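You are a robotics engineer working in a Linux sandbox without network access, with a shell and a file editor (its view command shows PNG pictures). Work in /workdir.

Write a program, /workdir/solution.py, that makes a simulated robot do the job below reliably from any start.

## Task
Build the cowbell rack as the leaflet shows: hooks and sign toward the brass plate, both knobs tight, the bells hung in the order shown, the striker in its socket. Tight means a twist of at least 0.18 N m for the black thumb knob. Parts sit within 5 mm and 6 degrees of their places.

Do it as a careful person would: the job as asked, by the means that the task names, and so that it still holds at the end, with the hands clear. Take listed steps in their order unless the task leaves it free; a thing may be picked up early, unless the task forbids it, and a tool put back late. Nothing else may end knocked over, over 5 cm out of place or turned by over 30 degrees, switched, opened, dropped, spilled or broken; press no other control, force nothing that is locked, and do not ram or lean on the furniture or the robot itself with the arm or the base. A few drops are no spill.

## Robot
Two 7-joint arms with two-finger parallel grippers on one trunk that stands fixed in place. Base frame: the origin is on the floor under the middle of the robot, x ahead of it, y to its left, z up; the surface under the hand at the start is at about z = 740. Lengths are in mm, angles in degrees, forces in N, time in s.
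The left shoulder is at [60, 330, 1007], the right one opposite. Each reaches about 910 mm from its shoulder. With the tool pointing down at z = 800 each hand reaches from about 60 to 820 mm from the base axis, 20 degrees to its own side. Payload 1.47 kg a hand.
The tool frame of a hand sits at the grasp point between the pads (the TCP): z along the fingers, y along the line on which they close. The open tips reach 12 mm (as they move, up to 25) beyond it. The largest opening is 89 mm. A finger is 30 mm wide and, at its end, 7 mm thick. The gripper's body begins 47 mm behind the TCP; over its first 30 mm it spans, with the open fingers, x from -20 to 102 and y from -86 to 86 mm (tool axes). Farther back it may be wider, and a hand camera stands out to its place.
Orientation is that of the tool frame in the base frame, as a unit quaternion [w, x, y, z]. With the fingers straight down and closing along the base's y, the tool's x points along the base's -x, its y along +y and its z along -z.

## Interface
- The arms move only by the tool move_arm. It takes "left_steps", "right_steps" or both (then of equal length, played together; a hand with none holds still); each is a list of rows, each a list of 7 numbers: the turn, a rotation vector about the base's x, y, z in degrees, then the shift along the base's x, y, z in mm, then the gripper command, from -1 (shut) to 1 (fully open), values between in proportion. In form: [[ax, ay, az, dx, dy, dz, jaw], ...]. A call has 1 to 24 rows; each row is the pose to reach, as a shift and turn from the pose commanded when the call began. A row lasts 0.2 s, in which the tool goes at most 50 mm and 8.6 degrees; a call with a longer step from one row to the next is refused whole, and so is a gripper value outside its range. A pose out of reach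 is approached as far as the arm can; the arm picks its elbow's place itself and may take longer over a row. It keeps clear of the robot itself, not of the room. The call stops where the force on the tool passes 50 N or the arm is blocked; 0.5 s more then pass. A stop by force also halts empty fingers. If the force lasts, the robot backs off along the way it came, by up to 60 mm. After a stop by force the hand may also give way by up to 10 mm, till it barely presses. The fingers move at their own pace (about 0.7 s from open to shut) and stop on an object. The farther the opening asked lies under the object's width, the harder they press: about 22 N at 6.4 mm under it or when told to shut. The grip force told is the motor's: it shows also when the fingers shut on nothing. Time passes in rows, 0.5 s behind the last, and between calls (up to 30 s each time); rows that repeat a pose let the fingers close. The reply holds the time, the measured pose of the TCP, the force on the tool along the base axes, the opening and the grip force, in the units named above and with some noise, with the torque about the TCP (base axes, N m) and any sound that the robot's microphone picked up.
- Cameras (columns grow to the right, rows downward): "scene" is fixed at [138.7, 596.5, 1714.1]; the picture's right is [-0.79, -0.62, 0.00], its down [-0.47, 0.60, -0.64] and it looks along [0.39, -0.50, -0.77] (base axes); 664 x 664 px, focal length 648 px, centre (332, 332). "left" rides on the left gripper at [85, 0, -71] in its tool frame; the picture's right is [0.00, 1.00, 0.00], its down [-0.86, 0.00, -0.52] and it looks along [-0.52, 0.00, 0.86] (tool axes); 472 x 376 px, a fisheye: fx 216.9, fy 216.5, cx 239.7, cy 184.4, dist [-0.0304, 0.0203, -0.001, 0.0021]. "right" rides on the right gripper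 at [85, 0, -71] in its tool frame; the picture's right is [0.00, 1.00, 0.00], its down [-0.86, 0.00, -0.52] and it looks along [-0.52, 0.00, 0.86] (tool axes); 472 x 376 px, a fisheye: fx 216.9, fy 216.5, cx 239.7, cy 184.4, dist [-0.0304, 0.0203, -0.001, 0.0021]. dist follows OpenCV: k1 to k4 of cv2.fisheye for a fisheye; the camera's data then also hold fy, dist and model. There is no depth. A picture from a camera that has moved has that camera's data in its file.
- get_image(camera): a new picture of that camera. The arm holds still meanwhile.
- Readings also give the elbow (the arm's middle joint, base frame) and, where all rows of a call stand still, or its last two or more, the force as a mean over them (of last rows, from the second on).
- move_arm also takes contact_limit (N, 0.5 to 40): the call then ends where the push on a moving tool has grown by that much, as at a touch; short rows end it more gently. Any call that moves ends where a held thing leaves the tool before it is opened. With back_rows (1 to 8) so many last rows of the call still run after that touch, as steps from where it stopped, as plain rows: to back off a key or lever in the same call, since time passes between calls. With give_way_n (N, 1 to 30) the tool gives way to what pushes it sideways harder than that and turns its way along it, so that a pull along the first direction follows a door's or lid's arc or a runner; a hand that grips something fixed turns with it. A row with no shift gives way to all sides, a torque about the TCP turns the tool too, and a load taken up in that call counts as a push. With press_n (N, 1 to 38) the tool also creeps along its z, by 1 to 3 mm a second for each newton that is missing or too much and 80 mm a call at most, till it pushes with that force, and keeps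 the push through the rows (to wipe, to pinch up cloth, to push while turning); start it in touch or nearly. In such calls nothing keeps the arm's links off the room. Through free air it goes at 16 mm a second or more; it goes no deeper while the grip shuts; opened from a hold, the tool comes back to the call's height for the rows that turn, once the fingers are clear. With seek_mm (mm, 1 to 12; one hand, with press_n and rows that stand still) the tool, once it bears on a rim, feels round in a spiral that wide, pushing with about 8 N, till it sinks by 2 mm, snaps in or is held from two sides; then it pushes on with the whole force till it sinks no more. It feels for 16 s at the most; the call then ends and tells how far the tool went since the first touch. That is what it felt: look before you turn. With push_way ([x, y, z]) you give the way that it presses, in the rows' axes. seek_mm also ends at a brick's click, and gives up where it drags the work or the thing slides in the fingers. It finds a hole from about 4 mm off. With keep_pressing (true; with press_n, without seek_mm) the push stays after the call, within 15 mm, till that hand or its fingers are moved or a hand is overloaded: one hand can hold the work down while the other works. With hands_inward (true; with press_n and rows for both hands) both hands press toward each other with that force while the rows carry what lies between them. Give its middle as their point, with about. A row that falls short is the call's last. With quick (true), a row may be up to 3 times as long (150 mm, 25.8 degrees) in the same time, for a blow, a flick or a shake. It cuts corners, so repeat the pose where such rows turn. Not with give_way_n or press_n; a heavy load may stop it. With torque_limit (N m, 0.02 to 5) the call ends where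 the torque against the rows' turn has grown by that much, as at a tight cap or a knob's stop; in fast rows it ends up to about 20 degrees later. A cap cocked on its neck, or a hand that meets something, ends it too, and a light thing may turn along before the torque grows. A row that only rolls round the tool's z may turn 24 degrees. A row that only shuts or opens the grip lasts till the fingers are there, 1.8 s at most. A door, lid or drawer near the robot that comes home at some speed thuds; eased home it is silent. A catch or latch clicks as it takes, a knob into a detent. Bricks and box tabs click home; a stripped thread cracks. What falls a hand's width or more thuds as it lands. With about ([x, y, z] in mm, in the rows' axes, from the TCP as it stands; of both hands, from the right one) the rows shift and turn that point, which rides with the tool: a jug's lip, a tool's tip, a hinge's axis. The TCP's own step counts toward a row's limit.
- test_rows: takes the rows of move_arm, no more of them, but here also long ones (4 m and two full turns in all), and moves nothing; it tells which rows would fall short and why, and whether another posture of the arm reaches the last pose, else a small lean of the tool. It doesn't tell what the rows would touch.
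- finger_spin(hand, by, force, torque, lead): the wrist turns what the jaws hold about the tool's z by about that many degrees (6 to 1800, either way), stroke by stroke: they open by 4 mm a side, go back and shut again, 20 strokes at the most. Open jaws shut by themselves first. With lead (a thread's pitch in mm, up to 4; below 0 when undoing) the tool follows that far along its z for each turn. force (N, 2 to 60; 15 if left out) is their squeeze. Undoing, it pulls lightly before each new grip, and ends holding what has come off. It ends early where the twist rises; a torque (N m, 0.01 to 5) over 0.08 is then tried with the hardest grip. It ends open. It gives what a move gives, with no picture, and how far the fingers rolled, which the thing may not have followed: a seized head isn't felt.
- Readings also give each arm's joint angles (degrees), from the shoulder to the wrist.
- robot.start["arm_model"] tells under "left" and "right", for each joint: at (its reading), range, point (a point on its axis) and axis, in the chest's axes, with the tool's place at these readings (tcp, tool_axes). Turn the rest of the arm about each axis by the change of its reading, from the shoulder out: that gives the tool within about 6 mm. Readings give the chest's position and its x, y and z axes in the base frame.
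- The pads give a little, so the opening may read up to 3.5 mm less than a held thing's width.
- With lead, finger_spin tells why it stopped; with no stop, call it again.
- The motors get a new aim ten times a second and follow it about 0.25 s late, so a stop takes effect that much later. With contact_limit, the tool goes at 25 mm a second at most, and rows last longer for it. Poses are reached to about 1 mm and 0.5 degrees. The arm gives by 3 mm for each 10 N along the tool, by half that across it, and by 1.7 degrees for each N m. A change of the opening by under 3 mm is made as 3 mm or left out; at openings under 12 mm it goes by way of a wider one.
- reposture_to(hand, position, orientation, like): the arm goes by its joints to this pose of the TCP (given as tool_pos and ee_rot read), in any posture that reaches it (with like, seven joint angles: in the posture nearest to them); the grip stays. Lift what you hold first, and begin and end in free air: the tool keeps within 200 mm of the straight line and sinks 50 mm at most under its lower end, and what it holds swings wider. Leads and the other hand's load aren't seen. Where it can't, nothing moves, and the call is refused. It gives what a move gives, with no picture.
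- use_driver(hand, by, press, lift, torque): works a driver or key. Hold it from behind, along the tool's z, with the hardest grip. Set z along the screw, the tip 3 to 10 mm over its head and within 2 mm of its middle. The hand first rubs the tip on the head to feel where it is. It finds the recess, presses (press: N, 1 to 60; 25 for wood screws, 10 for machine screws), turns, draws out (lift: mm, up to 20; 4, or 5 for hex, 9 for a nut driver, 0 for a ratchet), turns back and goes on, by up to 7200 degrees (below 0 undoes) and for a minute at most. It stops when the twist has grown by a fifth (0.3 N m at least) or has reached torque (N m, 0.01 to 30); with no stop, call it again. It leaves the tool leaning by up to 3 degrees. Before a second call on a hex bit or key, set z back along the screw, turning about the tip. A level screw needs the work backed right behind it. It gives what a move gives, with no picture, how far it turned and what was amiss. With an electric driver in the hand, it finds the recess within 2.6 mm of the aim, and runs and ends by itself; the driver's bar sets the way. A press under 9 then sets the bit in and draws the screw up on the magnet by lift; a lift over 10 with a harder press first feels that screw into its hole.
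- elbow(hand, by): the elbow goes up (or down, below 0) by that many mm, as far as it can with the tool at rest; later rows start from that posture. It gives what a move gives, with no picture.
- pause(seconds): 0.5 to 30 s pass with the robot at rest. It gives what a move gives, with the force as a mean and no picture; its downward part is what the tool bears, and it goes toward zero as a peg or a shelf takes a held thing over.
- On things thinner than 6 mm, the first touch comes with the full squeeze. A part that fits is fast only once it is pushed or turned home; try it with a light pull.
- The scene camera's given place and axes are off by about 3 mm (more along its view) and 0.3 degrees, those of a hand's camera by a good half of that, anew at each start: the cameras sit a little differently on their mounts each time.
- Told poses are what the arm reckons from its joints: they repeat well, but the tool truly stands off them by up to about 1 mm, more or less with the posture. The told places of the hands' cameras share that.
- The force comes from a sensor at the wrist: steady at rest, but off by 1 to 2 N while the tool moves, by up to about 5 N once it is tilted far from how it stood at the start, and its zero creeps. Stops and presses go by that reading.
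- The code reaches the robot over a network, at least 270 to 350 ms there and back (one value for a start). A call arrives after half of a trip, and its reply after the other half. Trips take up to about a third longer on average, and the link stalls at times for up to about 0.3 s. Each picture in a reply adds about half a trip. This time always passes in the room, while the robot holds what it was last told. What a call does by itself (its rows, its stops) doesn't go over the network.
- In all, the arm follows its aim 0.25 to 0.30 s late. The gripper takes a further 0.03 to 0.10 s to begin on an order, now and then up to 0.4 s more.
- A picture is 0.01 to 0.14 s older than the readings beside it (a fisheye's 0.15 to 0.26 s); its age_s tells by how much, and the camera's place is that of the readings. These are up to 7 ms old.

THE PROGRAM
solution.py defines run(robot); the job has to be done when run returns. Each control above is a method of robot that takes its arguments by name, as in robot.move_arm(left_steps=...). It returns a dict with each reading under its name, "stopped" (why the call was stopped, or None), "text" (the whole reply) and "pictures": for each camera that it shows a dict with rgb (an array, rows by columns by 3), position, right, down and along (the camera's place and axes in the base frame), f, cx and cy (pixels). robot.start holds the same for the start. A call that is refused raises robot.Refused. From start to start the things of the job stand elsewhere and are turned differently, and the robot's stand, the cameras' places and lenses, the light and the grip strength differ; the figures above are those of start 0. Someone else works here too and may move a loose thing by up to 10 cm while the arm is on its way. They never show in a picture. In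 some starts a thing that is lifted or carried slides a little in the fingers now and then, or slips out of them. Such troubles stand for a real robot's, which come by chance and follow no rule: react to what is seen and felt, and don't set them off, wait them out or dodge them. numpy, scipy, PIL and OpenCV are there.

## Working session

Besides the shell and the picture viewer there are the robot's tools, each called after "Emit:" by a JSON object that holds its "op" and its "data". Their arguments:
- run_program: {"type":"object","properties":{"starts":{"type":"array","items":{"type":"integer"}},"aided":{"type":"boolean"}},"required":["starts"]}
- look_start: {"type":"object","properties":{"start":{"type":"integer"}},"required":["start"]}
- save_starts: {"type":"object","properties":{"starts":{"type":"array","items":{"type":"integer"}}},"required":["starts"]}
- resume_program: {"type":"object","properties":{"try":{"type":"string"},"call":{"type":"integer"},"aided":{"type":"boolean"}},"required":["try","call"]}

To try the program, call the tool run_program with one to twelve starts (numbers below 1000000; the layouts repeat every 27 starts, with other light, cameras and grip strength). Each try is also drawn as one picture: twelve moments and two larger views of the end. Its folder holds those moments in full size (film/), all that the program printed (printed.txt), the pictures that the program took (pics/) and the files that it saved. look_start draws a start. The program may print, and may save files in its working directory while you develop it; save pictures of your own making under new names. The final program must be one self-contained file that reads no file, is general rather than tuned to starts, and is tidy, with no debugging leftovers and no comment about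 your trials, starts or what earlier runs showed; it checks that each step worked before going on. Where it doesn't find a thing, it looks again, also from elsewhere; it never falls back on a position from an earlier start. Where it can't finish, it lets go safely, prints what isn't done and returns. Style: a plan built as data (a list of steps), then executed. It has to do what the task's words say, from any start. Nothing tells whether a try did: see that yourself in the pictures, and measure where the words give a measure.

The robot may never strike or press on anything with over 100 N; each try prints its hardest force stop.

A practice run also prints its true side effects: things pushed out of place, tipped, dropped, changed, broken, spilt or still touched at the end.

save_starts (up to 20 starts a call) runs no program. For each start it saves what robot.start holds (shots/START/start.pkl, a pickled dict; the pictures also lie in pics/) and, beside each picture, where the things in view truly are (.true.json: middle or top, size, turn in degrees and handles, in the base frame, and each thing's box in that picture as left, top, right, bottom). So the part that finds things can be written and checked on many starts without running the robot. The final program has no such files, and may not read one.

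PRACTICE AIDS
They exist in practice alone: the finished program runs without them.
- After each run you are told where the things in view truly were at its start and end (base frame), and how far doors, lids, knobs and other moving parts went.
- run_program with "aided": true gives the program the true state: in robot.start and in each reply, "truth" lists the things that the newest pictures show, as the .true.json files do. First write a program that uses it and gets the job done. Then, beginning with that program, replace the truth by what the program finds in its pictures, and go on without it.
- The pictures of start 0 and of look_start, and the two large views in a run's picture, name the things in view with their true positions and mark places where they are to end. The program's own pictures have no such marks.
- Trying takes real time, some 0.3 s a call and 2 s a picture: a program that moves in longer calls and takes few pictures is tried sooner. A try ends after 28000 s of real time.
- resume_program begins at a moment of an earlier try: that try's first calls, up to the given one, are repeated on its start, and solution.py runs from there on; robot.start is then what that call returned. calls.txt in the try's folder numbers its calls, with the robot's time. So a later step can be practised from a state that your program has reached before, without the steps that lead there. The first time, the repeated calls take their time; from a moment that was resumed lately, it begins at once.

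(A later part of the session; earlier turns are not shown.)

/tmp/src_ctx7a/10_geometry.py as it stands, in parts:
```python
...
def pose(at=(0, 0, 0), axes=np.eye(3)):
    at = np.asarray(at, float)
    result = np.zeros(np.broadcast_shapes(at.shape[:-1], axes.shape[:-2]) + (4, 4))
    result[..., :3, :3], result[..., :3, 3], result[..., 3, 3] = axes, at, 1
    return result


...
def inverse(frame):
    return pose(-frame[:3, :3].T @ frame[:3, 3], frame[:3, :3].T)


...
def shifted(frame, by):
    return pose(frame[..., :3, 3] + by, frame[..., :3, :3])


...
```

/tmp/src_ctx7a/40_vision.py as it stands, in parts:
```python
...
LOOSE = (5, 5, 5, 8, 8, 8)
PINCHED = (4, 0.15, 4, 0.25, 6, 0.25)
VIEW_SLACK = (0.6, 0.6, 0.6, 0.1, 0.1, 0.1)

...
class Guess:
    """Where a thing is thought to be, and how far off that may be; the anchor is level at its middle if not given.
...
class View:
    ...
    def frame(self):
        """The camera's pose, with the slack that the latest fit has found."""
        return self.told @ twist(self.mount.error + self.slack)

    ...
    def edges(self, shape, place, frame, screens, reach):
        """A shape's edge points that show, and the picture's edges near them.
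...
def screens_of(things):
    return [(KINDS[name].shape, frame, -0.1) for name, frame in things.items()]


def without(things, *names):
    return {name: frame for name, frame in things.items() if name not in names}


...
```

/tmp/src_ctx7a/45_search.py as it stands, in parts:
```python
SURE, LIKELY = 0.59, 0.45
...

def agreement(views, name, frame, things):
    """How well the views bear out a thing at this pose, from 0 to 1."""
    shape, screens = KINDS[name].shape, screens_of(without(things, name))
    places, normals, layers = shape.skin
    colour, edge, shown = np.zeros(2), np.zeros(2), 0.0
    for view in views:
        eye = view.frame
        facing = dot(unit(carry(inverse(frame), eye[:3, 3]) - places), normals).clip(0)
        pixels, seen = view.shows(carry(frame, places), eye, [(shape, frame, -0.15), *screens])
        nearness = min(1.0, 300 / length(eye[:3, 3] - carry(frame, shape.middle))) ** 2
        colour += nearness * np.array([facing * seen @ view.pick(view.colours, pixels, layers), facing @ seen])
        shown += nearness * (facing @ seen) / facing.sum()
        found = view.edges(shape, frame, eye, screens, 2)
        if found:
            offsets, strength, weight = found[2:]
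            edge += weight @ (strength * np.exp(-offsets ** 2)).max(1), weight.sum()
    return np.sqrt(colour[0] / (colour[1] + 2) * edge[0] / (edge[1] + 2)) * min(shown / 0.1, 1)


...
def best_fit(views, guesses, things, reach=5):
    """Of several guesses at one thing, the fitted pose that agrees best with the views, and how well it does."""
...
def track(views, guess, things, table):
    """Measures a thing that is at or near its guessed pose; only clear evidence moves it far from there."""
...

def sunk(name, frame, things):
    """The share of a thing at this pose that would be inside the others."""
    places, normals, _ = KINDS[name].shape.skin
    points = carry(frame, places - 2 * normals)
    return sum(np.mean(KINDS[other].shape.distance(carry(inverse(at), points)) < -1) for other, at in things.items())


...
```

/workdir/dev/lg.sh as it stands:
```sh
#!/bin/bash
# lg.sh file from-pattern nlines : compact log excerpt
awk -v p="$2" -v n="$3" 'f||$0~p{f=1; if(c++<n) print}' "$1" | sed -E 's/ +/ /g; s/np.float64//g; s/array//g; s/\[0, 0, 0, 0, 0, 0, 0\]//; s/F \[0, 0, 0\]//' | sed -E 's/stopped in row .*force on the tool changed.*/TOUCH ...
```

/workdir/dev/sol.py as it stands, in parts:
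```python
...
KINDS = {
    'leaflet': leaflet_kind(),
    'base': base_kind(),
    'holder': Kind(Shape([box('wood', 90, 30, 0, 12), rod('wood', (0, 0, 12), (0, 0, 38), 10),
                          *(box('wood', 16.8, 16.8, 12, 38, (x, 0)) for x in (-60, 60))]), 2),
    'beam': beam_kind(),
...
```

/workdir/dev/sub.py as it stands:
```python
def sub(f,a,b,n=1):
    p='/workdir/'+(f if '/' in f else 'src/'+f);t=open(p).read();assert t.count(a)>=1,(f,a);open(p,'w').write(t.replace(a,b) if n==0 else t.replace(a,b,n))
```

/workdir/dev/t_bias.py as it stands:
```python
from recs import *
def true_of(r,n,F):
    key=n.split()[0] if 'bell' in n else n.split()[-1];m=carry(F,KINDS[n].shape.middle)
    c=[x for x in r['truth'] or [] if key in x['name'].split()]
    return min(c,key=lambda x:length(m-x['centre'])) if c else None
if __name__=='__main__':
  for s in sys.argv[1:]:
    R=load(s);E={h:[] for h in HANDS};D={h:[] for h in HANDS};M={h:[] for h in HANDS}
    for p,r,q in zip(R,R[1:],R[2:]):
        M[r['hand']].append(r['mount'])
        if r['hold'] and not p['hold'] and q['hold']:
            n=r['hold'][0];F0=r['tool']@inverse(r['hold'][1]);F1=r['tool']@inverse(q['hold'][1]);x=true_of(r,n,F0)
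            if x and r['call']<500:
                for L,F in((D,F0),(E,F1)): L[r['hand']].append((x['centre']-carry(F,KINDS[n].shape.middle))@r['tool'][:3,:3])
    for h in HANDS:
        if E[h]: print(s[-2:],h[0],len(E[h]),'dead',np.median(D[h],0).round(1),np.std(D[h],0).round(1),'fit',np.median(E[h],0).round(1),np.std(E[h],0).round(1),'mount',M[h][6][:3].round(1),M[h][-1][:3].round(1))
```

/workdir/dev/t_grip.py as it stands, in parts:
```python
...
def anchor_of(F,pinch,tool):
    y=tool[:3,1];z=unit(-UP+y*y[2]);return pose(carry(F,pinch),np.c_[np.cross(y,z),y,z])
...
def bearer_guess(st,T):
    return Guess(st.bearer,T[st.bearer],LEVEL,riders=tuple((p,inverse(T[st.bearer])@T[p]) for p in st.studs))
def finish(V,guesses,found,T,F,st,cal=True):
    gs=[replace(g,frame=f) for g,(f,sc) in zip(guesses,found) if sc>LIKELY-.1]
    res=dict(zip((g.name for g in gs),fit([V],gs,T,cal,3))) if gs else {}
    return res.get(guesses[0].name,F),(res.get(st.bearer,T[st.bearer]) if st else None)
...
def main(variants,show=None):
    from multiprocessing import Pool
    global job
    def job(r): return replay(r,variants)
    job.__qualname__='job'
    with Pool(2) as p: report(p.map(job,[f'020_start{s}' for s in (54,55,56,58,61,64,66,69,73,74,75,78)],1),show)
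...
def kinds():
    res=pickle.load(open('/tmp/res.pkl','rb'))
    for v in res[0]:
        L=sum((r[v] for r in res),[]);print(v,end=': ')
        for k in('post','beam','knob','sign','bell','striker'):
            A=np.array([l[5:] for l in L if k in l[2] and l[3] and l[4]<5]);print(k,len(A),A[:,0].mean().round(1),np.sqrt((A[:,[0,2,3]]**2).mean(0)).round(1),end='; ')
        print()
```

```bash
cd /workdir && cat -n src/70_job.py | sed -n 251,470p; cat src/80_plan.py src/90_run.py; cat dev/wrap.py; cat build.py
```

```text
   251	        """
   252	        name, hand, frame = self.hold.name, self.hold.hand, leg.end
   253	        aside = turn(137 * self.failures * UP)[0] * np.clip(0.5 * self.failures - 0.5, 0, 1.5)
   254	        for _ in range(3):
   255	            self.measure_hold(step)
   256	            if step:
   257	                frame = shifted(KINDS[name].twin_near(step.station(self.things).frame, frame), aside)
   258	            hover = shifted(frame, leg.target.way[-1]) @ self.hold.grasp.frame
   259	            distance, angle = gap(hover, self.arms.tool(hand))
   260	            if distance > 12 or angle > 6 or (leg.target.spun and not self.hold.grasp.centred):
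   261	                raise Trouble(f'the {name} has slid in the fingers')
   262	            self.arms.move(hand, hover)
   263	            if distance < 3 and angle < 1.5:
   264	                break
   265	        return frame
   266	
   267	    def lower(self, hand, tool, beyond, limit):
   268	        """Lowers the hand to a touch, at most so far beyond a pose; tells how far above that pose it is then."""
   269	        self.arms.feel(hand, shifted(tool, -beyond * UP), limit)
   270	        return self.arms.tool(hand)[2, 3] - tool[2, 3]
   271	
   272	    def stand(self, hand, tool, _):
   273	        return self.lower(hand, tool, 3, 3) < 4
   274	
   275	    def hang(self, hand, tool, _):
   276	        return self.lower(hand, tool, 0, 3) < 4
   277	
   278	    def seat(self, hand, tool, step):
   279	        if self.lower(hand, tool, 4, 6) > step.depth - 4:
   280	            self.arms.seek(hand, 10)
   281	        return self.arms.tool(hand)[2, 3] - tool[2, 3] < min(step.depth - 4, 8)
   282	
   283	    def thread(self, hand, tool, step):
   284	        """Lowers the beam over both studs. If one end stays on top of its stud, the wrist feels the beam tip."""
   285	        unloaded = self.arms.torque(hand)
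   286	        if self.lower(hand, tool, 8 - step.depth, 3) > step.depth - 5:
   287	            return False
   288	        return length(self.arms.torque(hand) - unloaded) < 0.18 and self.lower(hand, tool, 4, 6) < 5
   289	
   290	    def screw(self, hand, tool, step):
   291	        if self.lower(hand, tool, 0, 4) > step.depth:
   292	            self.arms.seek(hand, 6)
   293	        if self.arms.tool(hand)[2, 3] - tool[2, 3] > step.depth:
   294	            return False
   295	        if any('torque asked for' in self.arms.spin(hand, 1080, torque=TWIST) for _ in range(5)):
   296	            self.tight.add(step.part)
   297	        return True
   298	
   299	    # ------------------------------------------------------------------------------------------------ the steps
   300	
   301	    def persist(self, work):
   302	        """Repeats a piece of work until it tells that it is done, mending what goes wrong."""
   303	        self.failures = 0
   304	        for _ in range(18):
   305	            try:
   306	                for name in KINDS:
   307	                    if name in self.doubted and (not self.hold or name == 'base'):
   308	                        self.find(name)
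   309	                if work():
   310	                    return
   311	            except Trouble:
   312	                self.failures += 1
   313	                self.recover()
   314	                if self.failures > 7:
   315	                    raise
   316	        raise Trouble('the work makes no headway')
   317	
   318	    def lost(self):
   319	        """Whether the hand has lost what it held."""
   320	        return self.hold and not self.hold.grasp.pinch.holds(self.arms.width(self.hold.hand))
   321	
   322	    def recover(self):
   323	        hold = self.hold
   324	        if self.lost():
   325	            self.scene.things, self.hold = self.things, None
   326	            self.things[hold.name] = shifted(self.things[hold.name], (TABLE - self.things[hold.name][2, 3]) * UP)
   327	            self.doubted.add(hold.name)
   328	
   329	    def bring(self, name, targets, step=None):
   330	        if not self.hold:
   331	            self.take(name, targets)
   332	        return self.put(targets, step)
   333	
   334	    def misfit(self, step):
   335	        """How far a part is from its place, as a share of what is allowed."""
   336	        goal, kind = step.station(self.things).frame, KINDS[step.part]
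   337	        frame = kind.twin_near(self.things[step.part], goal)
   338	        tilt = angle_between(frame[:3, 2], goal[:3, 2]) if kind.folds == ROUND else gap(frame, goal)[1]
   339	        apart = carry(frame, kind.shape.core) - carry(goal, kind.shape.core)
   340	        return max(length(apart) / 4, tilt / 5, abs(apart[2]) / 2.5)
   341	
   342	    def rack_ends(self):
   343	        """Places from which the rack shows end on."""
   344	        return carry(self.things['base'], [(-250, 0, 350), (250, 0, 350)])
   345	
   346	    def bears_out(self, step, views):
   347	        """Whether the views show a part in its place; if so, it is measured together with what bears it."""
   348	        guesses = [Guess(step.part, self.things[step.part], SEATED), Guess(step.bearer, self.things[step.bearer], LEVEL)]
   349	        frame, bearer = fit(views, guesses, self.things, reach=3)
   350	        if agreement(views, step.part, frame, self.things) < SURE - 0.05:
   351	            return False
   352	        self.settle(step.bearer, bearer)
   353	        self.settle(step.part, frame)
   354	        return self.misfit(step) < 1
   355	
   356	    def inspect(self, step, views):
   357	        """Tells whether a part is in its place, from as many sides as it takes."""
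   358	        point = carry(self.things[step.part], KINDS[step.part].shape.middle)
   359	        for _ in range(2):
   360	            views = views + self.view_of(point, 170, views, step.part, self.rack_ends())
   361	            if len(views) > 1 and self.bears_out(step, views[-2:]):
   362	                return True
   363	        self.measure(views, step.part, LOOSE)
   364	        return self.misfit(step) < 1
   365	
   366	    def build(self, step):
   367	        """Puts a part in its place, unless it is seen to be there."""
   368	        views = []
   369	
   370	        def work():
   371	            fast = step.fixing != 'screw' or step.part in self.tight
   372	            if step.part in self.begun and fast and not self.hold and self.misfit(step) < 4:
   373	                seen, views[:] = views[:], []
   374	                if self.inspect(step, seen):
   375	                    return True
   376	            self.begun.add(step.part)
   377	            views.clear()
   378	            if self.bring(step.part, [step.station(self.things)], step):
   379	                views.append(self.arms.look(min(HANDS, key=self.arms.parked)))
   380	
   381	        self.built.discard(step.part)
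   382	        self.persist(work)
   383	        frame, core = self.things[step.part], KINDS[step.part].shape.core
   384	        upright = turn(swing(frame[:3, 2], UP)) @ frame[:3, :3]
   385	        x, y, _ = carry(frame, core) - upright @ core
   386	        self.things[step.part] = pose((x, y, step.station(self.things).frame[2, 3]), upright)
   387	        self.built.add(step.part)
   388	
   389	    def review(self):
   390	        """Looks over what is built, and mends what has been upset, unless other parts rest on it."""
   391	        views, built = [], [step for step in PLAN if step.part in self.built]
   392	        for x in (-70, 70):
   393	            views += self.view_of(carry(self.things['base'], (x, -15, 140)), 260, views, eyes=self.rack_ends())
   394	        with suppress(Trouble):
   395	            self.measure(views, 'base')
   396	        for step in built:
   397	            laden = any(step.part in (other.bearer, *other.studs) for other in built)
   398	            if not laden and not self.bears_out(step, views):
   399	                self.build(step)
   400	
   401	    def move_aside(self, name, keep_out):
   402	        targets = self.scene.relays(name, keep_out)
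   403	        if not targets:
   404	            raise Trouble(f'there is no room for the {name}')
   405	        while not self.bring(name, targets):
   406	            pass
   407	
   408	    def draw_base_near(self):
   409	        """Slides the base toward the robot if the hands cannot reach all of the rack, and makes room for that."""
   410	        self.persist(lambda: True)
   411	        if buildable(self.scene, self.things['base']):
   412	            return
   413	        way, shape = slide_goal(self.scene), KINDS['base'].shape
   414	        swept = np.vstack([carry(frame, ring(210, 77, 50)) for frame in way])
   415	        boxes = (way[:, None] @ shape.boxes[0], shape.boxes[1])
   416	
   417	        def work():
   418	            for name in [self.hold.name] if self.hold else (step.part for step in PLAN):
   419	                if self.hold or clearance(boxes, boxes_of([(KINDS[name].shape, self.things[name])])).min() < 10:
   420	                    return self.move_aside(name, swept)
   421	            return buildable(self.scene, self.things['base']) or self.pull(way[-1])
   422	
   423	        self.persist(work)
   424	
   425	    def fetch_early(self):
   426	        """Moves the parts that the rack would shut in to where they stay within reach."""
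   427	        around = carry(self.things['base'], ring(230, 130, 50))
   428	        for name in list(hemmed_in(self.scene)):
   429	            self.persist(lambda: self.move_aside(name, np.vstack([around, around + (500, 0, 0)])) or True)
   430	
   431	    def withdraw(self):
   432	        """Puts down what is still held, and takes the hands out of the way."""
   433	        with suppress(Trouble):
   434	            if self.hold:
   435	                self.put(self.scene.relays(self.hold.name))
   436	        with suppress(Trouble):
   437	            self.recover()
   438	            if self.hold:
   439	                tool = self.arms.tool(self.hold.hand)
   440	                self.arms.feel(self.hold.hand, shifted(tool, (TABLE - tool[2, 3]) * UP), 3)
   441	                self.let_go(self.hold.hand, self.hold.grasp)
   442	        for hand in HANDS:
   443	            with suppress(Trouble):
   444	                self.park(hand)
   445	
   446	    def pull(self, goal):
   447	        hand, first, last = stroke(self.scene, goal)
   448	        before = self.things['base']
   449	        self.go(hand, shifted(first, 45 * UP), 0)
   450	        self.measure([self.arms.look(hand)], 'base')
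   451	        if gap(before, self.things['base'])[0] > 2.5:
   452	            return
   453	        self.doubted.add('base')
   454	        if self.arms.feel(hand, first, 5) < 3:
   455	            self.arms.feel(hand, last, 25)
   456	        pull = self.arms.tool(hand)[:3, 3] - first[:3, 3]
   457	        self.arms.move(hand, shifted(self.arms.tool(hand), -5 * unit(pull)))
   458	        self.arms.move(hand, shifted(self.arms.tool(hand), 45 * UP))
   459	        travel = max(length(pull) - 5, 0)
   460	        self.things['base'] = pulled(before, *((travel, 0) if carry(inverse(before), first[:3, 3])[0] < 0 else (0, travel)), 0)
# ---------------------------------------------------------------------------------------------------- the plan

@dataclass(eq=False)
class Step:
    """A part and its place on the part that bears it.

    The part comes free when it has risen by `depth`; it comes in from `ahead` of its place or, with `aside`, from
    the robot's side, where it does not hide the place. `fixing` names the work that puts it there, and `studs`
    the posts that it has to meet.
    """
    part: str
    bearer: str
    place: tuple
    fixing: str
    depth: float
    ahead: float = 0.0
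    aside: float = 0.0
    studs: tuple = ()

    def station(self, things):
        frame = things[self.bearer] @ pose(self.place)
        if self.studs and set(self.studs) <= set(things):
            a, b = (carry(things[post], (0, 0, POST_HEIGHT + 20)) for post in self.studs)
            if length((a + b) / 2 - frame[:3, 3] - 20 * UP) < 8:
                frame = standing(*(a + b)[:2] / 2, frame[2, 3], bearing((b - a) * np.sign((b - a) @ frame[:3, 0])))
        way = [UP * (self.depth + (0 if self.ahead else 17))]
        if self.ahead or self.aside:
            way.append(way[0] - (self.ahead + self.aside * np.sign(frame[0, 1])) * frame[:3, 1])
        return Station(frame, np.array(way), spun=self.fixing == 'screw')


def hanging(bell, hook):
    top = KINDS[bell].shape.corners[:, 2].max()
    return Step(bell, 'beam', (HOOKS_X[hook], -37, 15.5 - top), 'hang', 13, ahead=42)


PLAN = [
    Step('first post', 'base', (-POST_X, POST_Y, PLATE), 'seat', 30),
    Step('second post', 'base', (POST_X, POST_Y, PLATE), 'seat', 30),
    Step('beam', 'base', (0, POST_Y, PLATE + POST_HEIGHT), 'thread', 27, aside=65, studs=('first post', 'second post')),
    Step('first knob', 'beam', (-POST_X, 0, BEAM_HEIGHT), 'screw', 8),
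    Step('second knob', 'beam', (POST_X, 0, BEAM_HEIGHT), 'screw', 8),
    Step('sign', 'beam', (0, 0, BEAM_HEIGHT), 'seat', 9, aside=38),
    hanging('red bell', 0),
    hanging('yellow bell', 1),
    hanging('green bell', 2),
    hanging('white bell', 3),
    Step('striker', 'base', (*STRIKER_AT, PLATE), 'seat', 28),
]
def run(robot):
    job = Job(robot)
    try:
        job.survey()
        job.draw_base_near()
        job.fetch_early()
        for step in PLAN:
            try:
                job.build(step)
            except Trouble:
                job.withdraw()
                job.review()
                job.build(step)
        job.review()
    except Trouble as trouble:
        print('Not done:', ', '.join(step.part for step in PLAN if step.part not in job.built), '-', trouble)
    job.withdraw()
"""Development harness: logs what the program does to log.txt, and saves views."""
import sol,time,pickle,traceback,numpy as np,cv2,functools
from sol import *
from data import truth_of,draw
np.set_printoptions(suppress=True,precision=1,linewidth=200)
CAP=650;LOG=None;T0=time.time();JOB=[None];N=[0,0];TRUTH={};REC=[]
def log(*a):
    global LOG
    if LOG is None: LOG=open('log.txt','w')
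    print(f'[{N[0]} {time.time()-T0:.0f}s]',*a,file=LOG,flush=True)
def P(F): return f'{F[:3,3]} {turn_of(F)}'
class Spy:
    def __init__(s,r): s.r=r;s.start=r.start;s.Refused=r.Refused
    def __getattr__(s,k):
        def f(**a):
            if N[0]>CAP: raise RuntimeError('cap')
            out=getattr(s.r,k)(**a);N[0]+=1
            if k=='get_image': s.truth=out.get('truth');REC.append(dict(call=N[0],hand=a['camera'],pic=out['pictures'][a['camera']],truth=s.truth));return out
            s.text=out.get('text')
            h=a.get('hand') or ('left' if 'left_steps' in a else 'right');o={k:v for k,v in a.items() if 'steps' not in k and k not in('hand','position','orientation','like')}
            if o or out['stopped'] or out.get('heard') or k!='move_arm':
                log('   ',k,h,o,np.array(out[h+'_tool_pos']),'F',out[h+'_wrist_force'],'T',out.get(h+'_torque'),'w',out[h+'_grip_width'],(out['stopped'] or '')[:150],out.get('heard') or '',{k:v for k,v in out.items() if not k.startswith(('left','right','chest')) and k not in('t','text','stopped','pictures','truth','heard')} or '')
            return out
        return f
def patch(obj,name,after=None,before=None):
    f=getattr(obj,name)
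    @functools.wraps(f)
    def g(*a,**k):
        if before: before(*a,**k)
        r=f(*a,**k)
        if after: after(r,*a,**k)
        return r
    setattr(obj,name,g)
def tr(name,F):
    t=getattr(JOB[0].arms.robot,'truth',None)
    if not t: return ''
    key=name.split()[0] if 'bell' in name else name.split()[-1]
    c=[x for x in t if key in x['name'].split()]
    if not c: return ''
    m=carry(F,KINDS[name].shape.middle);x=min(c,key=lambda x:length(m-x['centre']))
    return f"| truth d{np.array(x['centre'])-m} yaw {x['yaw']} tilt {x['tilt']}"
def looked(v,arms,hand):
    j=JOB[0];REC[-1].update(tool=arms.tool(hand),width=arms.width(hand),mount=v.mount.error.copy(),things=dict(j.things),hold=j.hold and (j.hold.name,j.hold.grasp.frame),table=j.scene.table)
    with open('rec.stream','ab') as f: pickle.dump(REC.pop(),f)
def tracked(r,views,guess,things,table):
    d=r[0]@inverse(guess.frame);log('  track',guess.name,len(views),f'{r[1]:.2f}',P(r[0]),'moved',carry(r[0],guess.shape.middle)-carry(guess.frame,guess.shape.middle),turn_of(d),tr(guess.name,r[0]))
    if N[0]>30: cv2.imwrite(f'o{N[0]:03d}_{guess.name.replace(" ","_")}.jpg',np.hstack([draw(v,{**things,guess.name:r[0]},1.5,only=[guess.name]) for v in views[-2:]])[...,::-1])
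patch(sol.Arms,'look',looked);patch(sol,'track',tracked)
patch(sol,'search',lambda r,v,n,*a:log('  search',n,len(v),f'{r[1]:.2f}',P(r[0]),tr(n,r[0])))
patch(sol.Job,'__init__',lambda r,j,rb:JOB.__setitem__(0,j))
patch(sol.Scene,'carry_plan',lambda l,s,n,src,tg,hold=None,doubt=0:log(' plan',n,'held' if hold else '',l.hand,'pinch',l.grasp.pinch.centre,'from',stance_of(l.hand,l.start@l.grasp.frame),'to',stance_of(l.hand,l.end@l.grasp.frame),'' if l.target in tg else 'RELAY'))
patch(sol,'stroke',lambda r,*a:log(' stroke',r[0],stance_of(r[0],r[1]),(r[2]-r[1])[:2,3]))
patch(sol,'slide_goal',lambda r,*a:log('slide',P(r[0]),'->',P(r[-1])))
patch(sol.Job,'build',before=lambda j,s:log('STEP',s.part));patch(sol.Job,'review',before=lambda j:log('STEP review'));patch(sol.Job,'move_aside',before=lambda j,n,k:log('ASIDE',n))
patch(sol.Job,'find',before=lambda j,n:log(' FIND',n))
patch(sol.Arms,'straighten',before=lambda a,h:log(' straighten',h,a.readings[h+'_joint angles']))
patch(sol.Job,'misfit',lambda r,j,s:log(' misfit',s.part,f'{r:.2f}',P(inverse(j.things[s.bearer])@j.things[s.part])))
def held(r,j,step=None):
    n=j.hold.name;log('  hold',n,tr(n,j.things[n]),*((step.bearer,tr(step.bearer,j.things[step.bearer])) if step else ()),'mount',j.arms.mounts[j.hold.hand].error*[1,1,1,10,10,10])
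patch(sol.Job,'measure_hold',held)
VIEWS=[None]
patch(sol,'fit',before=lambda v,*a,**k:VIEWS.__setitem__(0,v))
def inspected(r,j,s,v):
    n=s.part;VIEWS[0]=v;log('  inspect',n,r,f'{agreement(VIEWS[0],n,j.things[n],j.things):.2f}',tr(n,j.things[n]))
    cv2.imwrite(f'i{N[0]:03d}_{n.replace(" ","_")}.jpg',np.hstack([draw(v,j.things,1.5,only=[n,s.bearer]) for v in VIEWS[0][-2:]])[...,::-1])
patch(sol.Job,'bears_out',inspected)
patch(sol.Trouble,'__init__',lambda r,e,*a:log('TROUBLE',*a,[ (np.array(JOB[0].arms.readings[h+'_tool_pos']),JOB[0].arms.readings[h+'_joint angles'],JOB[0].arms.width(h)) for h in HANDS if not JOB[0].arms.parked(h)],(getattr(JOB[0].arms.robot,'text','') or '')[:300].replace('\n',' ') if 'short' in a[0] else ''))
_route=sol.Scene.route
def route(s,*a):
    try: return _route(s,*a)
    except Trouble:
        pickle.dump((dict(s.things),s.table,a),open(f'route{N[0]}.pkl','wb'));raise
sol.Scene.route=route
def run(robot,fn=None):
    try: (fn or sol.run)(Spy(robot))
    except Exception: log(traceback.format_exc());print('CRASH')
    log('END',JOB[0].built,'t',JOB[0].arms.readings['t'])
_cp=sol.Scene.carry_plan
def cp(s,*a):
    try: return _cp(s,*a)
    except Trouble:
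        pickle.dump((dict(s.things),s.table,a[:3]),open(f'plan{N[0]}.pkl','wb'));raise
sol.Scene.carry_plan=cp
import glob,sys
text='\n\n\n'.join(open(f).read().strip('\n') for f in sorted(glob.glob('/workdir/src/[0-9]*.py')))+'\n'
open('/workdir/dev/sol.py','w').write(text)
if len(sys.argv)>1 and sys.argv[1]=='final': open('/workdir/solution.py','w').write(text)
print(text.count('\n'),'lines')
```

```bash
cd /workdir && cat dev/t_grip3.py; echo ------; cat dev/t_grip2.py | head -70; echo -----; cat dev/recs.py; cat dev/lx.sh; head -c 1200 runs/020_start56/calls.txt; ls runs/020_start56 | head -30
```

```text
from t_grip2 import *
S=(.6,.6,.6,.1,.1,.1);LO=[1,1,2,.1,.1,.1]
b=dict(fn=two,old=1,free=(.3,.15,3,.25,.5,.25),sfree=(.3,.3,3,2,2,.25),steps=(-4,4,8),loose=.7,margin=.1,slack=S)
c={**b,'old':0,'precal':True,'minfo':LO}
main({'old':dict(fn=old,old=1),'x.3':b,'x1':{**b,'free':(1,.15,3,.25,.5,.25)},'cal.3':c,'cal1':{**c,'free':(1,.15,3,.25,.5,.25)}});kinds()
------
from t_grip import *
import t_grip
def two(V,n,F,pc,tool,T,table,st,o):
    A=anchor_of(F,pc,tool);free=o['free'] if n!='striker' else o['sfree']
    g=Guess(n,F,free,A);others=without(T,n)
    still=best_fit([V],[g],others,3)
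    slid=best_fit([V],[replace(g,frame=shifted(F,d*A[:3,2])) for d in o['steps']],others,3)
    best=slid if slid[1]>still[1]+.03 else still
    if best[1]<o['loose']:
        t=track([V],replace(g,freedom=PINCHED),T,table)
        if t[1]>best[1]+o['margin']: best=t
    gs=[g]+([bearer_guess(st,T)] if st else [])
    return finish(V,gs,[best]+[track([V],b,T,table) for b in gs[1:]],T,F,st)
if __name__=='__main__':
    W=(.6,.6,2,.1,.1,.1);LO=[1,1,2,.1,.1,.1]
    b=dict(fn=two,old=1,free=(.3,.15,3,.25,.5,.25),sfree=(.3,.3,3,2,2,.25),steps=(-4,3,6,9),loose=.7,margin=.1,slack=W)
    main({'a':b,'b':{**b,'free':(.1,.15,3,.25,.25,.25)},'c':{**b,'slack':(.6,.6,4,.1,.1,.1),'free':(.6,.15,3,.25,.5,.25)}},'a')
-----
from data import *
import os
def load(run):
    if os.path.exists(f'/workdir/runs/{run}/rec.stream'):
        R=[]
        with open(f'/workdir/runs/{run}/rec.stream','rb') as f:
            while True:
                try: R.append(pickle.load(f))
                except EOFError: return R
    R=pickle.load(open(f'/workdir/runs/{run}/rec.pkl','rb'));return [r for r in R if 'tool' in r]
def view(r,mount=None):
    if mount is None: mount=Mount();mount.error=r['mount']
    return View(r['pic'],mount,[(fingers(round(r['width'])),r['tool'],1.)])
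#!/bin/bash
# lx.sh start from to [grep-pattern] [width]
dev/lg.sh runs/$1/log.txt "" 100000 300 | awk -F'[][]' -v a=$2 -v b=$3 '$2>=a && $2<=b' | grep -E "${4:-.}" | grep -vE "straighten|reposture" | sed -E 's/ mount \[.*//; s/\[\(\(.*//; s/pinch \(0, 0, ([0-9]+)[.0-9]*\)/p\1/; s/\.0\b//g; s/\. / /g; s/\.\]/]/g; s/\[ /[/g; s/-0\b /0 /g; s/truth //g' | cut -c1-${5:-170}
1 1.5 s move_arm
2 5.2 s reposture_to
3 6.9 s move_arm
4 10.3 s reposture_to
5 15.4 s move_arm
6 15.8 s get_image
7 19.4 s move_arm
8 22.5 s move_arm
9 22.9 s get_image
10 27.8 s move_arm
11 28.2 s get_image
12 31.6 s move_arm
13 34.6 s move_arm
14 35.0 s get_image
15 39.7 s move_arm
16 44.1 s move_arm
17 49.0 s move_arm
18 49.4 s get_image
19 52.8 s move_arm
20 55.9 s move_arm
21 56.2 s get_image
22 61.0 s move_arm
23 61.4 s get_image
24 64.8 s move_arm
25 68.1 s move_arm
26 68.5 s get_image
27 73.1 s move_arm
28 77.5 s move_arm
29 110.1 s reposture_to
30 111.9 s move_arm
31 115.5 s move_arm
32 115.8 s get_image
33 117.5 s move_arm
34 122.7 s move_arm
35 124.0 s move_arm
36 125.4 s move_arm
37 125.8 s get_image
38 128.3 s move_arm
39 130.2 s move_arm
40 130.6 s get_image
41 132.3 s move_arm
42 136.0 s move_arm
43 137.6 s move_arm
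44 139.4 s move_arm
45 139.7 s get_image
46 144.4 s move_arm
47 148.7 s move_arm
48 152.7 s move_arm
49 154.1 s move_arm
50 155.4 s move_arm
51 155.8 s get_image
52 158.4 s move_arm
53 160.8 s move_arm
54 165.6 s move_arm
55 170.3 s move_arm
56 170.7 s get_image
57 172.3 s move_arm
58 177.2 s move_arm
59 178.5 s move_arm
60 180.0 s move_arm
61 180.3 s getcalls.txt
film
film.png
i051_first_post.jpg
i095_second_post.jpg
i121_beam.jpg
i148_first_knob.jpg
i200_second_knob.jpg
i225_sign.jpg
i251_red_bell.jpg
i276_yellow_bell.jpg
i321_green_bell.jpg
i343_white_bell.jpg
i367_striker.jpg
i375_first_knob.jpg
i375_second_knob.jpg
i380_green_bell.jpg
i380_red_bell.jpg
i380_second_knob.jpg
i380_sign.jpg
i380_striker.jpg
i380_white_bell.jpg
i380_yellow_bell.jpg
log.txt
o032_first_post.jpg
o037_first_post.jpg
o040_base.jpg
o040_first_post.jpg
o056_second_post.jpg
o061_second_post.jpg
```

```bash
cd /workdir && cat dev/mock.py; cat dev/par.sh; cat dev/sub.py
```

```text
"""Kinematic stand-in for the robot: python mock.py layout[:drop-name:rest] ..."""
import os,sys,time
from data import *
import wrap as W, sol
TONE=dict(table=(0,0,0),slate=(.15,.21,-.35),black=(.1,.1,-1.),white=(.13,.11,.5),wood=(.45,-.4,-.1),yellow=(.45,-1.4,-.25),red=(1.6,-.15,-.9),green=(-1.1,-.45,-.8),paper=(.15,.1,.5));TONE[None]=(.15,.15,.2)
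def rgb(c):
    a,b,l=np.array(TONE[c])+(-.17,-.12,4.8);g=l-(a+b)/3;return np.exp([g+a,g,g+b])-10
L0=pickle.load(open('/workdir/runs/014_start0/log.pkl','rb'))[0][1]['pictures']['right']
V0=View(L0,Mount(),[]);rows,cols=np.indices((376,472));x=(cols+.5-L0['cx'])/L0['f'];y=(rows+.5-L0['cy'])/L0['fy']
an=np.interp(np.hypot(x,y),V0.spread(np.linspace(0,1.5,80)),np.linspace(0,1.5,80));RAYS=np.dstack([unit(np.dstack([x,y]))*np.sin(an)[...,None],np.cos(an)]).reshape(-1,3).astype('f4')
def render(cam,placed,tb):
    d=RAYS@cam[:3,:3].T.astype('f4');e=cam[:3,3];t=(e[2]-TABLE)/np.maximum(-d[:,2],1e-3);im=np.where((inside(tb,e+d*t[:,None])>0)[:,None],rgb('table'),(60,80,130))
    for sh,F in placed:
        B=inverse(F);eye=carry(B,e)
        for (c,lo,hi),pl in zip(sh.solids,sh.faces):
            p=np.vstack([lo,hi]);m=p.mean(0);r=length(p-m).max();v=carry(F,m)-e;D=length(v)
            i=np.flatnonzero(d@(v/D).astype('f4')>(np.sqrt(1-(r/D)**2) if D>r else -1))
            rate=d[i]@F[:3,:3]@pl[:,:3].T;cr=(pl[:,3]-pl[:,:3]@eye)/np.where(rate==0,1e-9,rate);en=np.where(rate<0,cr,-1e9);k=en.argmax(1);en=en.max(1)
            ok=(en>0)&(en<np.where(rate>=0,cr,1e9).min(1))&(en<t[i]);i=i[ok];t[i]=en[ok];n=pl[k[ok],:3]
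            col=np.where(((n[:,1]<-.9)&bool(sh.front))[:,None],rgb(sh.front or c),rgb(c));im[i]=col*(.85+.4*(n@F[:3,:3].T@unit((.5,.35,.8))))[:,None]
    im=cv2.GaussianBlur(im.reshape(376,472,3),(0,0),.7)+np.random.normal(size=(376,472,1))*1.5
    return im.clip(0,255).astype('u1')
class Mock:
    class Refused(Exception): pass
    def __init__(s,n,drop=None,rest=0):
        s.T,s.tb=world(n);s.tool={h:PARK[h].copy() for h in HANDS};s.w={h:88.9 for h in HANDS};s.held=None;s.t=0;s.drop=drop;s.rest=int(rest);s.rng=np.random.default_rng(n)
        s.mount={h:twist(s.rng.normal(size=6)*[1.5,1.5,1.5,.2,.2,.2]) for h in HANDS};s.start=s.reply()
    def reply(s,stopped=None):
        r=dict(stopped=stopped,t=round(s.t))
        for h in HANDS: r.update({h+'_tool_pos':s.tool[h][:3,3].tolist(),h+'_ee_rot':Rotation.from_matrix(s.tool[h][:3,:3]).as_quat(scalar_first=True).tolist(),h+'_grip_width':s.w[h],h+'_joint angles':[0]*7,h+'_wrist_force':[0,0,0],h+'_torque':[0,0,0]})
        return r
    def get_image(s,camera):
        c=s.tool[camera]@CAMERA;u,_,v=np.linalg.svd(c[:3,:3]);c[:3,:3]=u@v
        im=render(c@s.mount[camera],[(KINDS[n].shape,f) for n,f in s.T.items()]+[(fingers(round(s.w[camera])),s.tool[camera])],s.tb)
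        return dict(pictures={camera:dict(L0,rgb=im,position=c[:3,3],right=c[:3,0],down=c[:3,1],along=c[:3,2])},truth=[dict(name=n,centre=carry(f,KINDS[n].shape.middle),yaw=round(turn_of(f)[2]),tilt=0) for n,f in s.T.items()])
    def reposture_to(s,hand,**k): s.tool[hand]=PARK[hand].copy();return s.reply()
    def finger_spin(s,hand,**k):
        if k['by']<0:
            n=s.held[0];s.T[n][2,3]+=6;s.tool[hand][2,3]+=6;return s.reply('off')
        n=s.held[0];s.held=None;s.w[hand]=42;dz=928-s.T[n][2,3];s.T[n][2,3]+=dz;s.tool[hand][2,3]+=dz;s.t+=150
        return s.reply('the twist at the wrist rose to the torque asked for')
    def floor(s,n):
        F=s.T[n];low=carry(F,KINDS[n].shape.corners)[:,2].min();p=carry(inverse(s.T['base']),carry(F,KINDS[n].shape.core))
        if 'bell' in n and low>800: return 1
        if low>880 and n in('beam','sign','first knob','second knob'): return low-{'beam':910,'sign':928}.get(n,934)
        return low-(759.6 if inside(PLATE_BOUNDS,p)>0 else 740)
    def move_arm(s,left_steps=None,right_steps=None,**o):
        h='left' if left_steps else 'right';R=np.array(left_steps or right_steps);assert len(R)<=24,len(R);s.t+=.2*len(R)+.8
        Q=turn(np.vstack([[0,0,0],R[:,:3]]));assert length(np.diff(np.vstack([[0,0,0],R[:,3:6]]),axis=0)).max()<=50 and length(turn_of(Q[1:]@Q[:-1].transpose(0,2,1))).max()<=8.6,'long row'
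        T0=s.tool[h].copy();want=(R[-1,6]+1)*44.45;stop=None
        for r in R:
            old=s.tool[h];s.tool[h]=pose(T0[:3,3]+r[3:6],turn(r[:3])@T0[:3,:3]);P=Postures(h,s.tool[h][None])
            if P.span[0]>648 or abs(P.roll[0])>170: W.log('MOCK out of reach',P.span,P.roll)
            if s.held and s.held[1]==h:
                n=s.held[0];s.T[n]=s.tool[h]@s.held[2];f=s.floor(n)
                if f<0 and o.get('contact_limit'): s.tool[h][2,3]-=f;s.T[n][2,3]-=f;stop='the force on the tool changed';break
                if n==s.drop and s.T[n][2,3]>830:
                    s.drop=None;s.held=None;s.w[h]=0;k=KINDS[n]
                    for _ in range(200):
                        F=standing(*(s.T[n][:2,3]+s.rng.normal(size=2)*70),740,s.rng.uniform(0,360))@k.rests[s.rest]
                        if inside(s.tb,F[:3,3])>60 and clearance(((F@k.shape.boxes[0])[None],k.shape.boxes[1]),boxes_of([(KINDS[m].shape,f) for m,f in without(s.T,n).items()]))[0]>3: break
                    s.T[n]=F;return s.reply('the held thing left the tool')
            if s.w[h]<3 and o.get('contact_limit')==25:
                B=s.T['base'];d=(s.tool[h]-old)[:3,3]@B[:3,1]*-np.sign(B[0,1])*.9;s.T['base']=pulled(B,*((d,0) if carry(inverse(B),old[:3,3])[0]<0 else (0,d)),0)
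            else:
                c=clearance(P.boxes(gripper(max(4,round(s.w[h])))),boxes_of([(KINDS[m].shape,f) for m,f in without(s.T,s.held and s.held[0]).items()]))[0]
                if c<0: W.log('MOCK collision',round(c,1),s.tool[h][:3,3])
        if s.held and s.held[1]==h:
            if want>s.w[h]: s.held=None;s.w[h]=want
        elif want<1 and s.w[h]>3:
            s.w[h]=0
            for n,F in s.T.items():
                for p in KINDS[n].pinches:
                    c=carry(inverse(s.tool[h])@F,p.centre)
                    if abs(c[0])<14 and abs(c[1])<9 and -5<c[2]<25 and not s.held and ((abs(F[:3,2]@s.tool[h][:3,1])>.9)==(p.axis==2) if KINDS[n].folds>2 else abs(F[:3,p.axis]@s.tool[h][:3,1])>.9):
                        s.T[n]=shifted(F,-c[1]*s.tool[h][:3,1]);s.held=(n,h,inverse(s.tool[h])@s.T[n]);s.w[h]=p.width-1
        else: s.w[h]=want
        return s.reply(stop)
if __name__=='__main__':
    for a in sys.argv[1:]:
        d=f'/workdir/mock/{a.replace(" ","_")}';os.system(f'rm -rf {d};mkdir -p {d}');os.chdir(d);W.LOG=None;W.N[0]=0;W.REC.clear();t0=W.T0=time.time()
        p=a.replace('_',' ').split(':');m=Mock(int(p[0]),*p[1:]);W.run(m);t=open('log.txt').read();os.remove('rec.stream')
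        print(a,len(W.JOB[0].built),'calls',W.N[0],'sim',round(m.t),'cpu',round(time.time()-t0),'MB',__import__('resource').getrusage(0).ru_maxrss//1000,{k:t.count(k) for k in('TROUBLE','RELAY','FIND','stroke','MOCK','ASIDE') if k in t},flush=True)
        if 0: print('   mount err',[np.r_[(e:=inverse(m.mount[h])@twist(W.JOB[0].arms.mounts[h].error))[:3,3],turn_of(e)*10].round(1) for h in HANDS])
#!/bin/bash
# usage: par.sh script a b c ... : splits the arguments over two processes
s=$1; shift; n=$(( ($#+1)/2 )); export OMP_NUM_THREADS=1 OPENBLAS_NUM_THREADS=1
python $s "${@:1:$n}" > /tmp/a.txt 2>&1 & python $s "${@:$((n+1))}" > /tmp/b.txt 2>&1; wait; cat /tmp/a.txt /tmp/b.txt
def sub(f,a,b,n=1):
    p='/workdir/'+(f if '/' in f else 'src/'+f);t=open(p).read();assert t.count(a)>=1,(f,a);open(p,'w').write(t.replace(a,b) if n==0 else t.replace(a,b,n))
```

```bash
cd /workdir && cat dev/t_grip.py; ls runs/020_start56/pics | head; ls runs/020_start56/pics | wc -l; cat runs/020_start56/pics/$(ls runs/020_start56/pics | grep json | sed -n 5p) | head -c 1500; du -sh runs; df -h . | tail -1
```

```text
"""Replays the holds of real runs with variants of the estimator; caches nothing but the views."""
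from recs import *
from t_bias import true_of
import sol
STEP={s.part:s for s in PLAN}
def ortho(F):
    u,_,v=np.linalg.svd(F[:3,:3]);return pose(F[:3,3],u@v)
def anchor_of(F,pinch,tool):
    y=tool[:3,1];z=unit(-UP+y*y[2]);return pose(carry(F,pinch),np.c_[np.cross(y,z),y,z])
def replay(run,variants):
    R=[r for r in load(run) if r['call']<520];out={v:[] for v in variants}
    S={v:dict(m={h:None for h in HANDS}) for v in variants}
    for i,r in enumerate(R[:-1]):
        pre=not r['hold'] and R[i+1]['hold']
        if not(pre or r['hold']): continue
        V=view(r);old=V.mount;T={k:ortho(f) for k,f in r['things'].items()};h=r['hand'];tool=r['tool']
        if pre:
            n,G=R[i+1]['hold'];F_old=track([V],Guess(n,T[n]),T,r['table'])[0];grab=F_old@G
        for v,o in variants.items():
            s=S[v]
            if s['m'][h] is None or o.get('old'):
                s['m'][h]=Mount();s['m'][h].error=r['mount'].copy();s['m'][h].information=np.diag(1/np.array(o.get('minfo',[.3,.3,.3,.05,.05,.05]))**2)
            V.mount=s['m'][h];V.slack=np.zeros(6);sol.VIEW_SLACK=o.get('slack',(.6,.6,.6,.1,.1,.1))
            if pre:
                F=fit([V],[Guess(n,F_old)],T,o.get('precal',False),3)[0]
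                F=shifted(F,grab[:3,1]*dot(grab[:3,1],carry(F_old,KINDS[n].shape.core)-carry(F,KINDS[n].shape.core)));F=pose(F[:3,3],F_old[:3,:3])
                s['G']=inverse(F)@grab;s['k']=0;s['pc']=min((p.centre for p in KINDS[n].pinches),key=lambda c:length(carry(inverse(G),c)-(0,0,14)));continue
            n=r['hold'][0]
            if 'G' not in s: continue
            F=tool@inverse(s['G']);T[n]=F;st=STEP[n];hover=length(r['things'][n][:3,3]-st.station(T).frame[:3,3])<95 and s['k']>0;s['k']+=1
            F,B=o['fn'](V,n,F,s['pc'],tool,T,r['table'],st if hover else None,o)
            s['G']=inverse(F)@tool;x=true_of(r,n,F)
            if x:
                e=x['centre']-carry(F,KINDS[n].shape.middle);xb=hover and true_of(r,st.bearer,B)
                if xb: e[:2]-=(xb['centre']-carry(B,KINDS[st.bearer].shape.middle))[:2]
                ax=unit(tool[:3,0]*(1,1,0))
                out[v].append((run[-2:],r['call'],n,bool(xb),s['k'],e@ax,e@np.cross(ax,UP),e[2],angle_between(F[:3,2],UP)-x['tilt']))
        V.mount=old
    return out
def bearer_guess(st,T):
    return Guess(st.bearer,T[st.bearer],LEVEL,riders=tuple((p,inverse(T[st.bearer])@T[p]) for p in st.studs))
def finish(V,guesses,found,T,F,st,cal=True):
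    gs=[replace(g,frame=f) for g,(f,sc) in zip(guesses,found) if sc>LIKELY-.1]
    res=dict(zip((g.name for g in gs),fit([V],gs,T,cal,3))) if gs else {}
    return res.get(guesses[0].name,F),(res.get(st.bearer,T[st.bearer]) if st else None)
def old(V,n,F,pc,tool,T,table,st,o):
    gs=[Guess(n,F,o.get('free',PINCHED),anchor_of(F,pc,tool))]+([bearer_guess(st,T)] if st else [])
    return finish(V,gs,[track([V],g,T,table) for g in gs],T,F,st)
def report(res,show=None):
    pickle.dump(res,open("/tmp/res.pkl","wb"))
    for v in res[0]:
        L=sum((r[v] for r in res),[]);A=np.array([l[5:] for l in L]);H=np.array([l[3] for l in L]);first=np.array([l[4]<=2 for l in L])
        q=lambda a:np.percentile(abs(a),(50,90,98),axis=0).T.round(1).tolist()
        print(v,len(L),'hover1',q(A[H&first]),'\n      later',q(A[H&~first]),'gross',int(np.sum(length(A[:,:3])>4)))
        if show==v:
            for l in L:
                if length(np.array(l[5:8]))>3.2 or abs(l[8])>3.5: print('   ',*l[:5],np.round(l[5:],1))
def main(variants,show=None):
    from multiprocessing import Pool
    global job
    def job(r): return replay(r,variants)
    job.__qualname__='job'
    with Pool(2) as p: report(p.map(job,[f'020_start{s}' for s in (54,55,56,58,61,64,66,69,73,74,75,78)],1),show)
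if __name__=='__main__':
    W=(.6,.6,2,.1,.1,.1);LO=[1,1,2,.1,.1,.1]
    main({'old':dict(fn=old,old=1),'cal':dict(fn=old,precal=True,minfo=LO,slack=(.6,.6,1,.1,.1,.1)),
      'vert':dict(fn=old,old=1,free=(.2,.15,4,.25,.5,.25)),'calvert':dict(fn=old,precal=True,minfo=LO,slack=W,free=(.5,.15,4,.25,.5,.25))})
def kinds():
    res=pickle.load(open('/tmp/res.pkl','rb'))
    for v in res[0]:
        L=sum((r[v] for r in res),[]);print(v,end=': ')
        for k in('post','beam','knob','sign','bell','striker'):
            A=np.array([l[5:] for l in L if k in l[2] and l[3] and l[4]<5]);print(k,len(A),A[:,0].mean().round(1),np.sqrt((A[:,[0,2,3]]**2).mean(0)).round(1),end='; ')
        print()
000_left.json
000_left.png
000_right.json
000_right.png
000_scene.json
000_scene.png
009_left.json
009_left.png
013_left.json
013_left.png
168
{"position": [717.5, 279.3, 1094.7], "right": [-0.0002, -1.0, -0.0006], "down": [-0.9943, 0.0002, 0.1068], "along": [-0.1068, 0.0007, -0.9943], "f": 216.9, "cx": 239.7, "cy": 184.4, "fy": 216.5, "dist": [-0.0304, 0.0203, -0.001, 0.0021], "model": "fisheye", "age_s": 0.192}2.0G	runs
/dev/vda        252G  4.4G   77G   6% /
```

```bash
cd /workdir && cp -r src /tmp/src_ctx8a && cat > /tmp/e1.py <<'EOF'
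import sys; sys.path.insert(0,'/workdir/dev')
from sub import sub
sub('10_geometry.py',"""    return pose(-frame[:3, :3].T @ frame[:3, 3], frame[:3, :3].T)
""","""    return np.linalg.inv(frame)
""")
sub('40_vision.py',"""PINCHED = (4, 0.15, 4, 0.25, 6, 0.25)
""","""PINCHED = (0.6, 0.15, 3, 0.25, 0.5, 0.25)
BALL_JOINTED = (0.3, 0.3, 3, 2, 2, 0.25)
SWUNG = (4, 0.15, 4, 0.25, 6, 0.25)
""")
sub('45_search.py','''def agreement(views, name, frame, things):
    """How well the views bear out a thing at this pose, from 0 to 1."""
    shape, screens = KINDS[name].shape, screens_of(without(things, name))
    places, normals, layers = shape.skin
    colour, edge, shown = np.zeros(2), np.zeros(2), 0.0
''','''def edges_met(views, name, frame, things):
    """How much edge the views show of a thing at this pose, and how much they should."""
    total = np.zeros(2)
    for view in views:
        found = view.edges(KINDS[name].shape, frame, view.frame, screens_of(without(things, name)), 2)
        if found:
            offsets, strength, weight = found[2:]
            total += weight @ (strength * np.exp(-offsets ** 2)).max(1), weight.sum()
    return total


def agreement(views, name, frame, things):
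    """How well the views bear out a thing at this pose, from 0 to 1."""
    shape, screens = KINDS[name].shape, screens_of(without(things, name))
    places, normals, layers = shape.skin
    colour, edge, shown = np.zeros(2), edges_met(views, name, frame, things), 0.0
''')
sub('45_search.py','''        found = view.edges(shape, frame, eye, screens, 2)
        if found:
            offsets, strength, weight = found[2:]
            edge += weight @ (strength * np.exp(-offsets ** 2)).max(1), weight.sum()
''','')
sub('45_search.py','''def sunk(name''','''def track_held(views, guess, things, table):
    """Measures a thing in the fingers: it may have slid down, along its anchor's z, or more seldom swung."""
    others = without(things, guess.name)
    slides = [replace(guess, frame=shifted(guess.frame, by * guess.anchor[:3, 2])) for by in (-4, 4, 8)]
    still, slid = best_fit(views, [guess], others, 3), best_fit(views, slides, others, 3)
    best = slid if slid[1] > still[1] + 0.03 else still
    if best[1] < SURE + 0.11:
        swung = track(views, replace(guess, freedom=SWUNG), things, table)
        before, after = (edges_met(views, guess.name, frame, others)[0] for frame, _ in (best, swung))
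        best = swung if swung[1] > best[1] + 0.1 and after > 1.1 * before else best
    return best


def sunk(name''')
EOF
python /tmp/e1.py && python build.py && cat > dev/t_grip4.py <<'EOF'
from t_grip2 import *
def new(V,n,F,pc,tool,T,table,st,o):
    g=Guess(n,F,BALL_JOINTED if n=='striker' else o.get('free',PINCHED),anchor_of(F,pc,tool))
    gs=[g]+([bearer_guess(st,T)] if st else [])
    return finish(V,gs,[track_held([V],g,T,table)]+[track([V],b,T,table) for b in gs[1:]],T,F,st)
main({'new':dict(fn=new,old=1)},'new');kinds()
EOF
cd dev && OMP_NUM_THREADS=1 OPENBLAS_NUM_THREADS=1 timeout 570 python t_grip4.py
```

```text
1940 lines
new 453 hover1 [[0.6, 1.6, 2.2], [0.4, 0.9, 1.2], [0.6, 1.5, 2.3], [0.4, 0.6, 0.8]] 
      later [[1.0, 2.2, 3.4], [0.3, 0.8, 1.2], [0.5, 1.1, 2.7], [0.4, 2.5, 3.0]] gross 3
    55 364 beam False 22 [-3.2  0.9 -1.5  2.7]
    55 366 beam False 23 [-2.1  1.2 -2.2  1.1]
    58 355 second knob False 3 [ 3.3 -0.3  2.   0.1]
    58 357 second knob False 4 [ 1.7 -0.7  2.7  0.6]
    66 311 sign False 1 [ 3.6  0.1 -4.6 -1.8]
    66 315 sign True 2 [ 2.  -0.9 -3.7  1.9]
    66 399 yellow bell True 2 [ 3.1 -0.7  1.2 -0.5]
    66 481 striker True 4 [ 3.2  1.5  1.4 -2.5]
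    75 239 first post True 10 [-3.4 -0.8  0.3 -2.7]
    75 257 first post True 14 [-3.3 -0.8 -0.2 -1.6]
    75 266 first post True 16 [-3.4 -0.9  0.1 -2.8]
    75 275 first post False 17 [-4.1 -0.3  1.2 -3.7]
    75 277 first post False 18 [-3.4 -0.2 -0.3  4.1]
    78 128 beam True 3 [ 1.8 -0.2 -3.1 -1.7]
    78 130 beam True 4 [ 1.7  0.3 -3.2  0.3]
new: post 29 0.4 [0.8 0.7 0.4]; beam 27 0.9 [1.2 1.3 0.5]; knob 33 0.4 [0.9 0.7 0.4]; sign 13 0.6 [0.9 1.3 0.6]; bell 42 0.5 [0.9 0.9 0.4]; striker 9 1.3 [1.6 1.  1. ]; 
```

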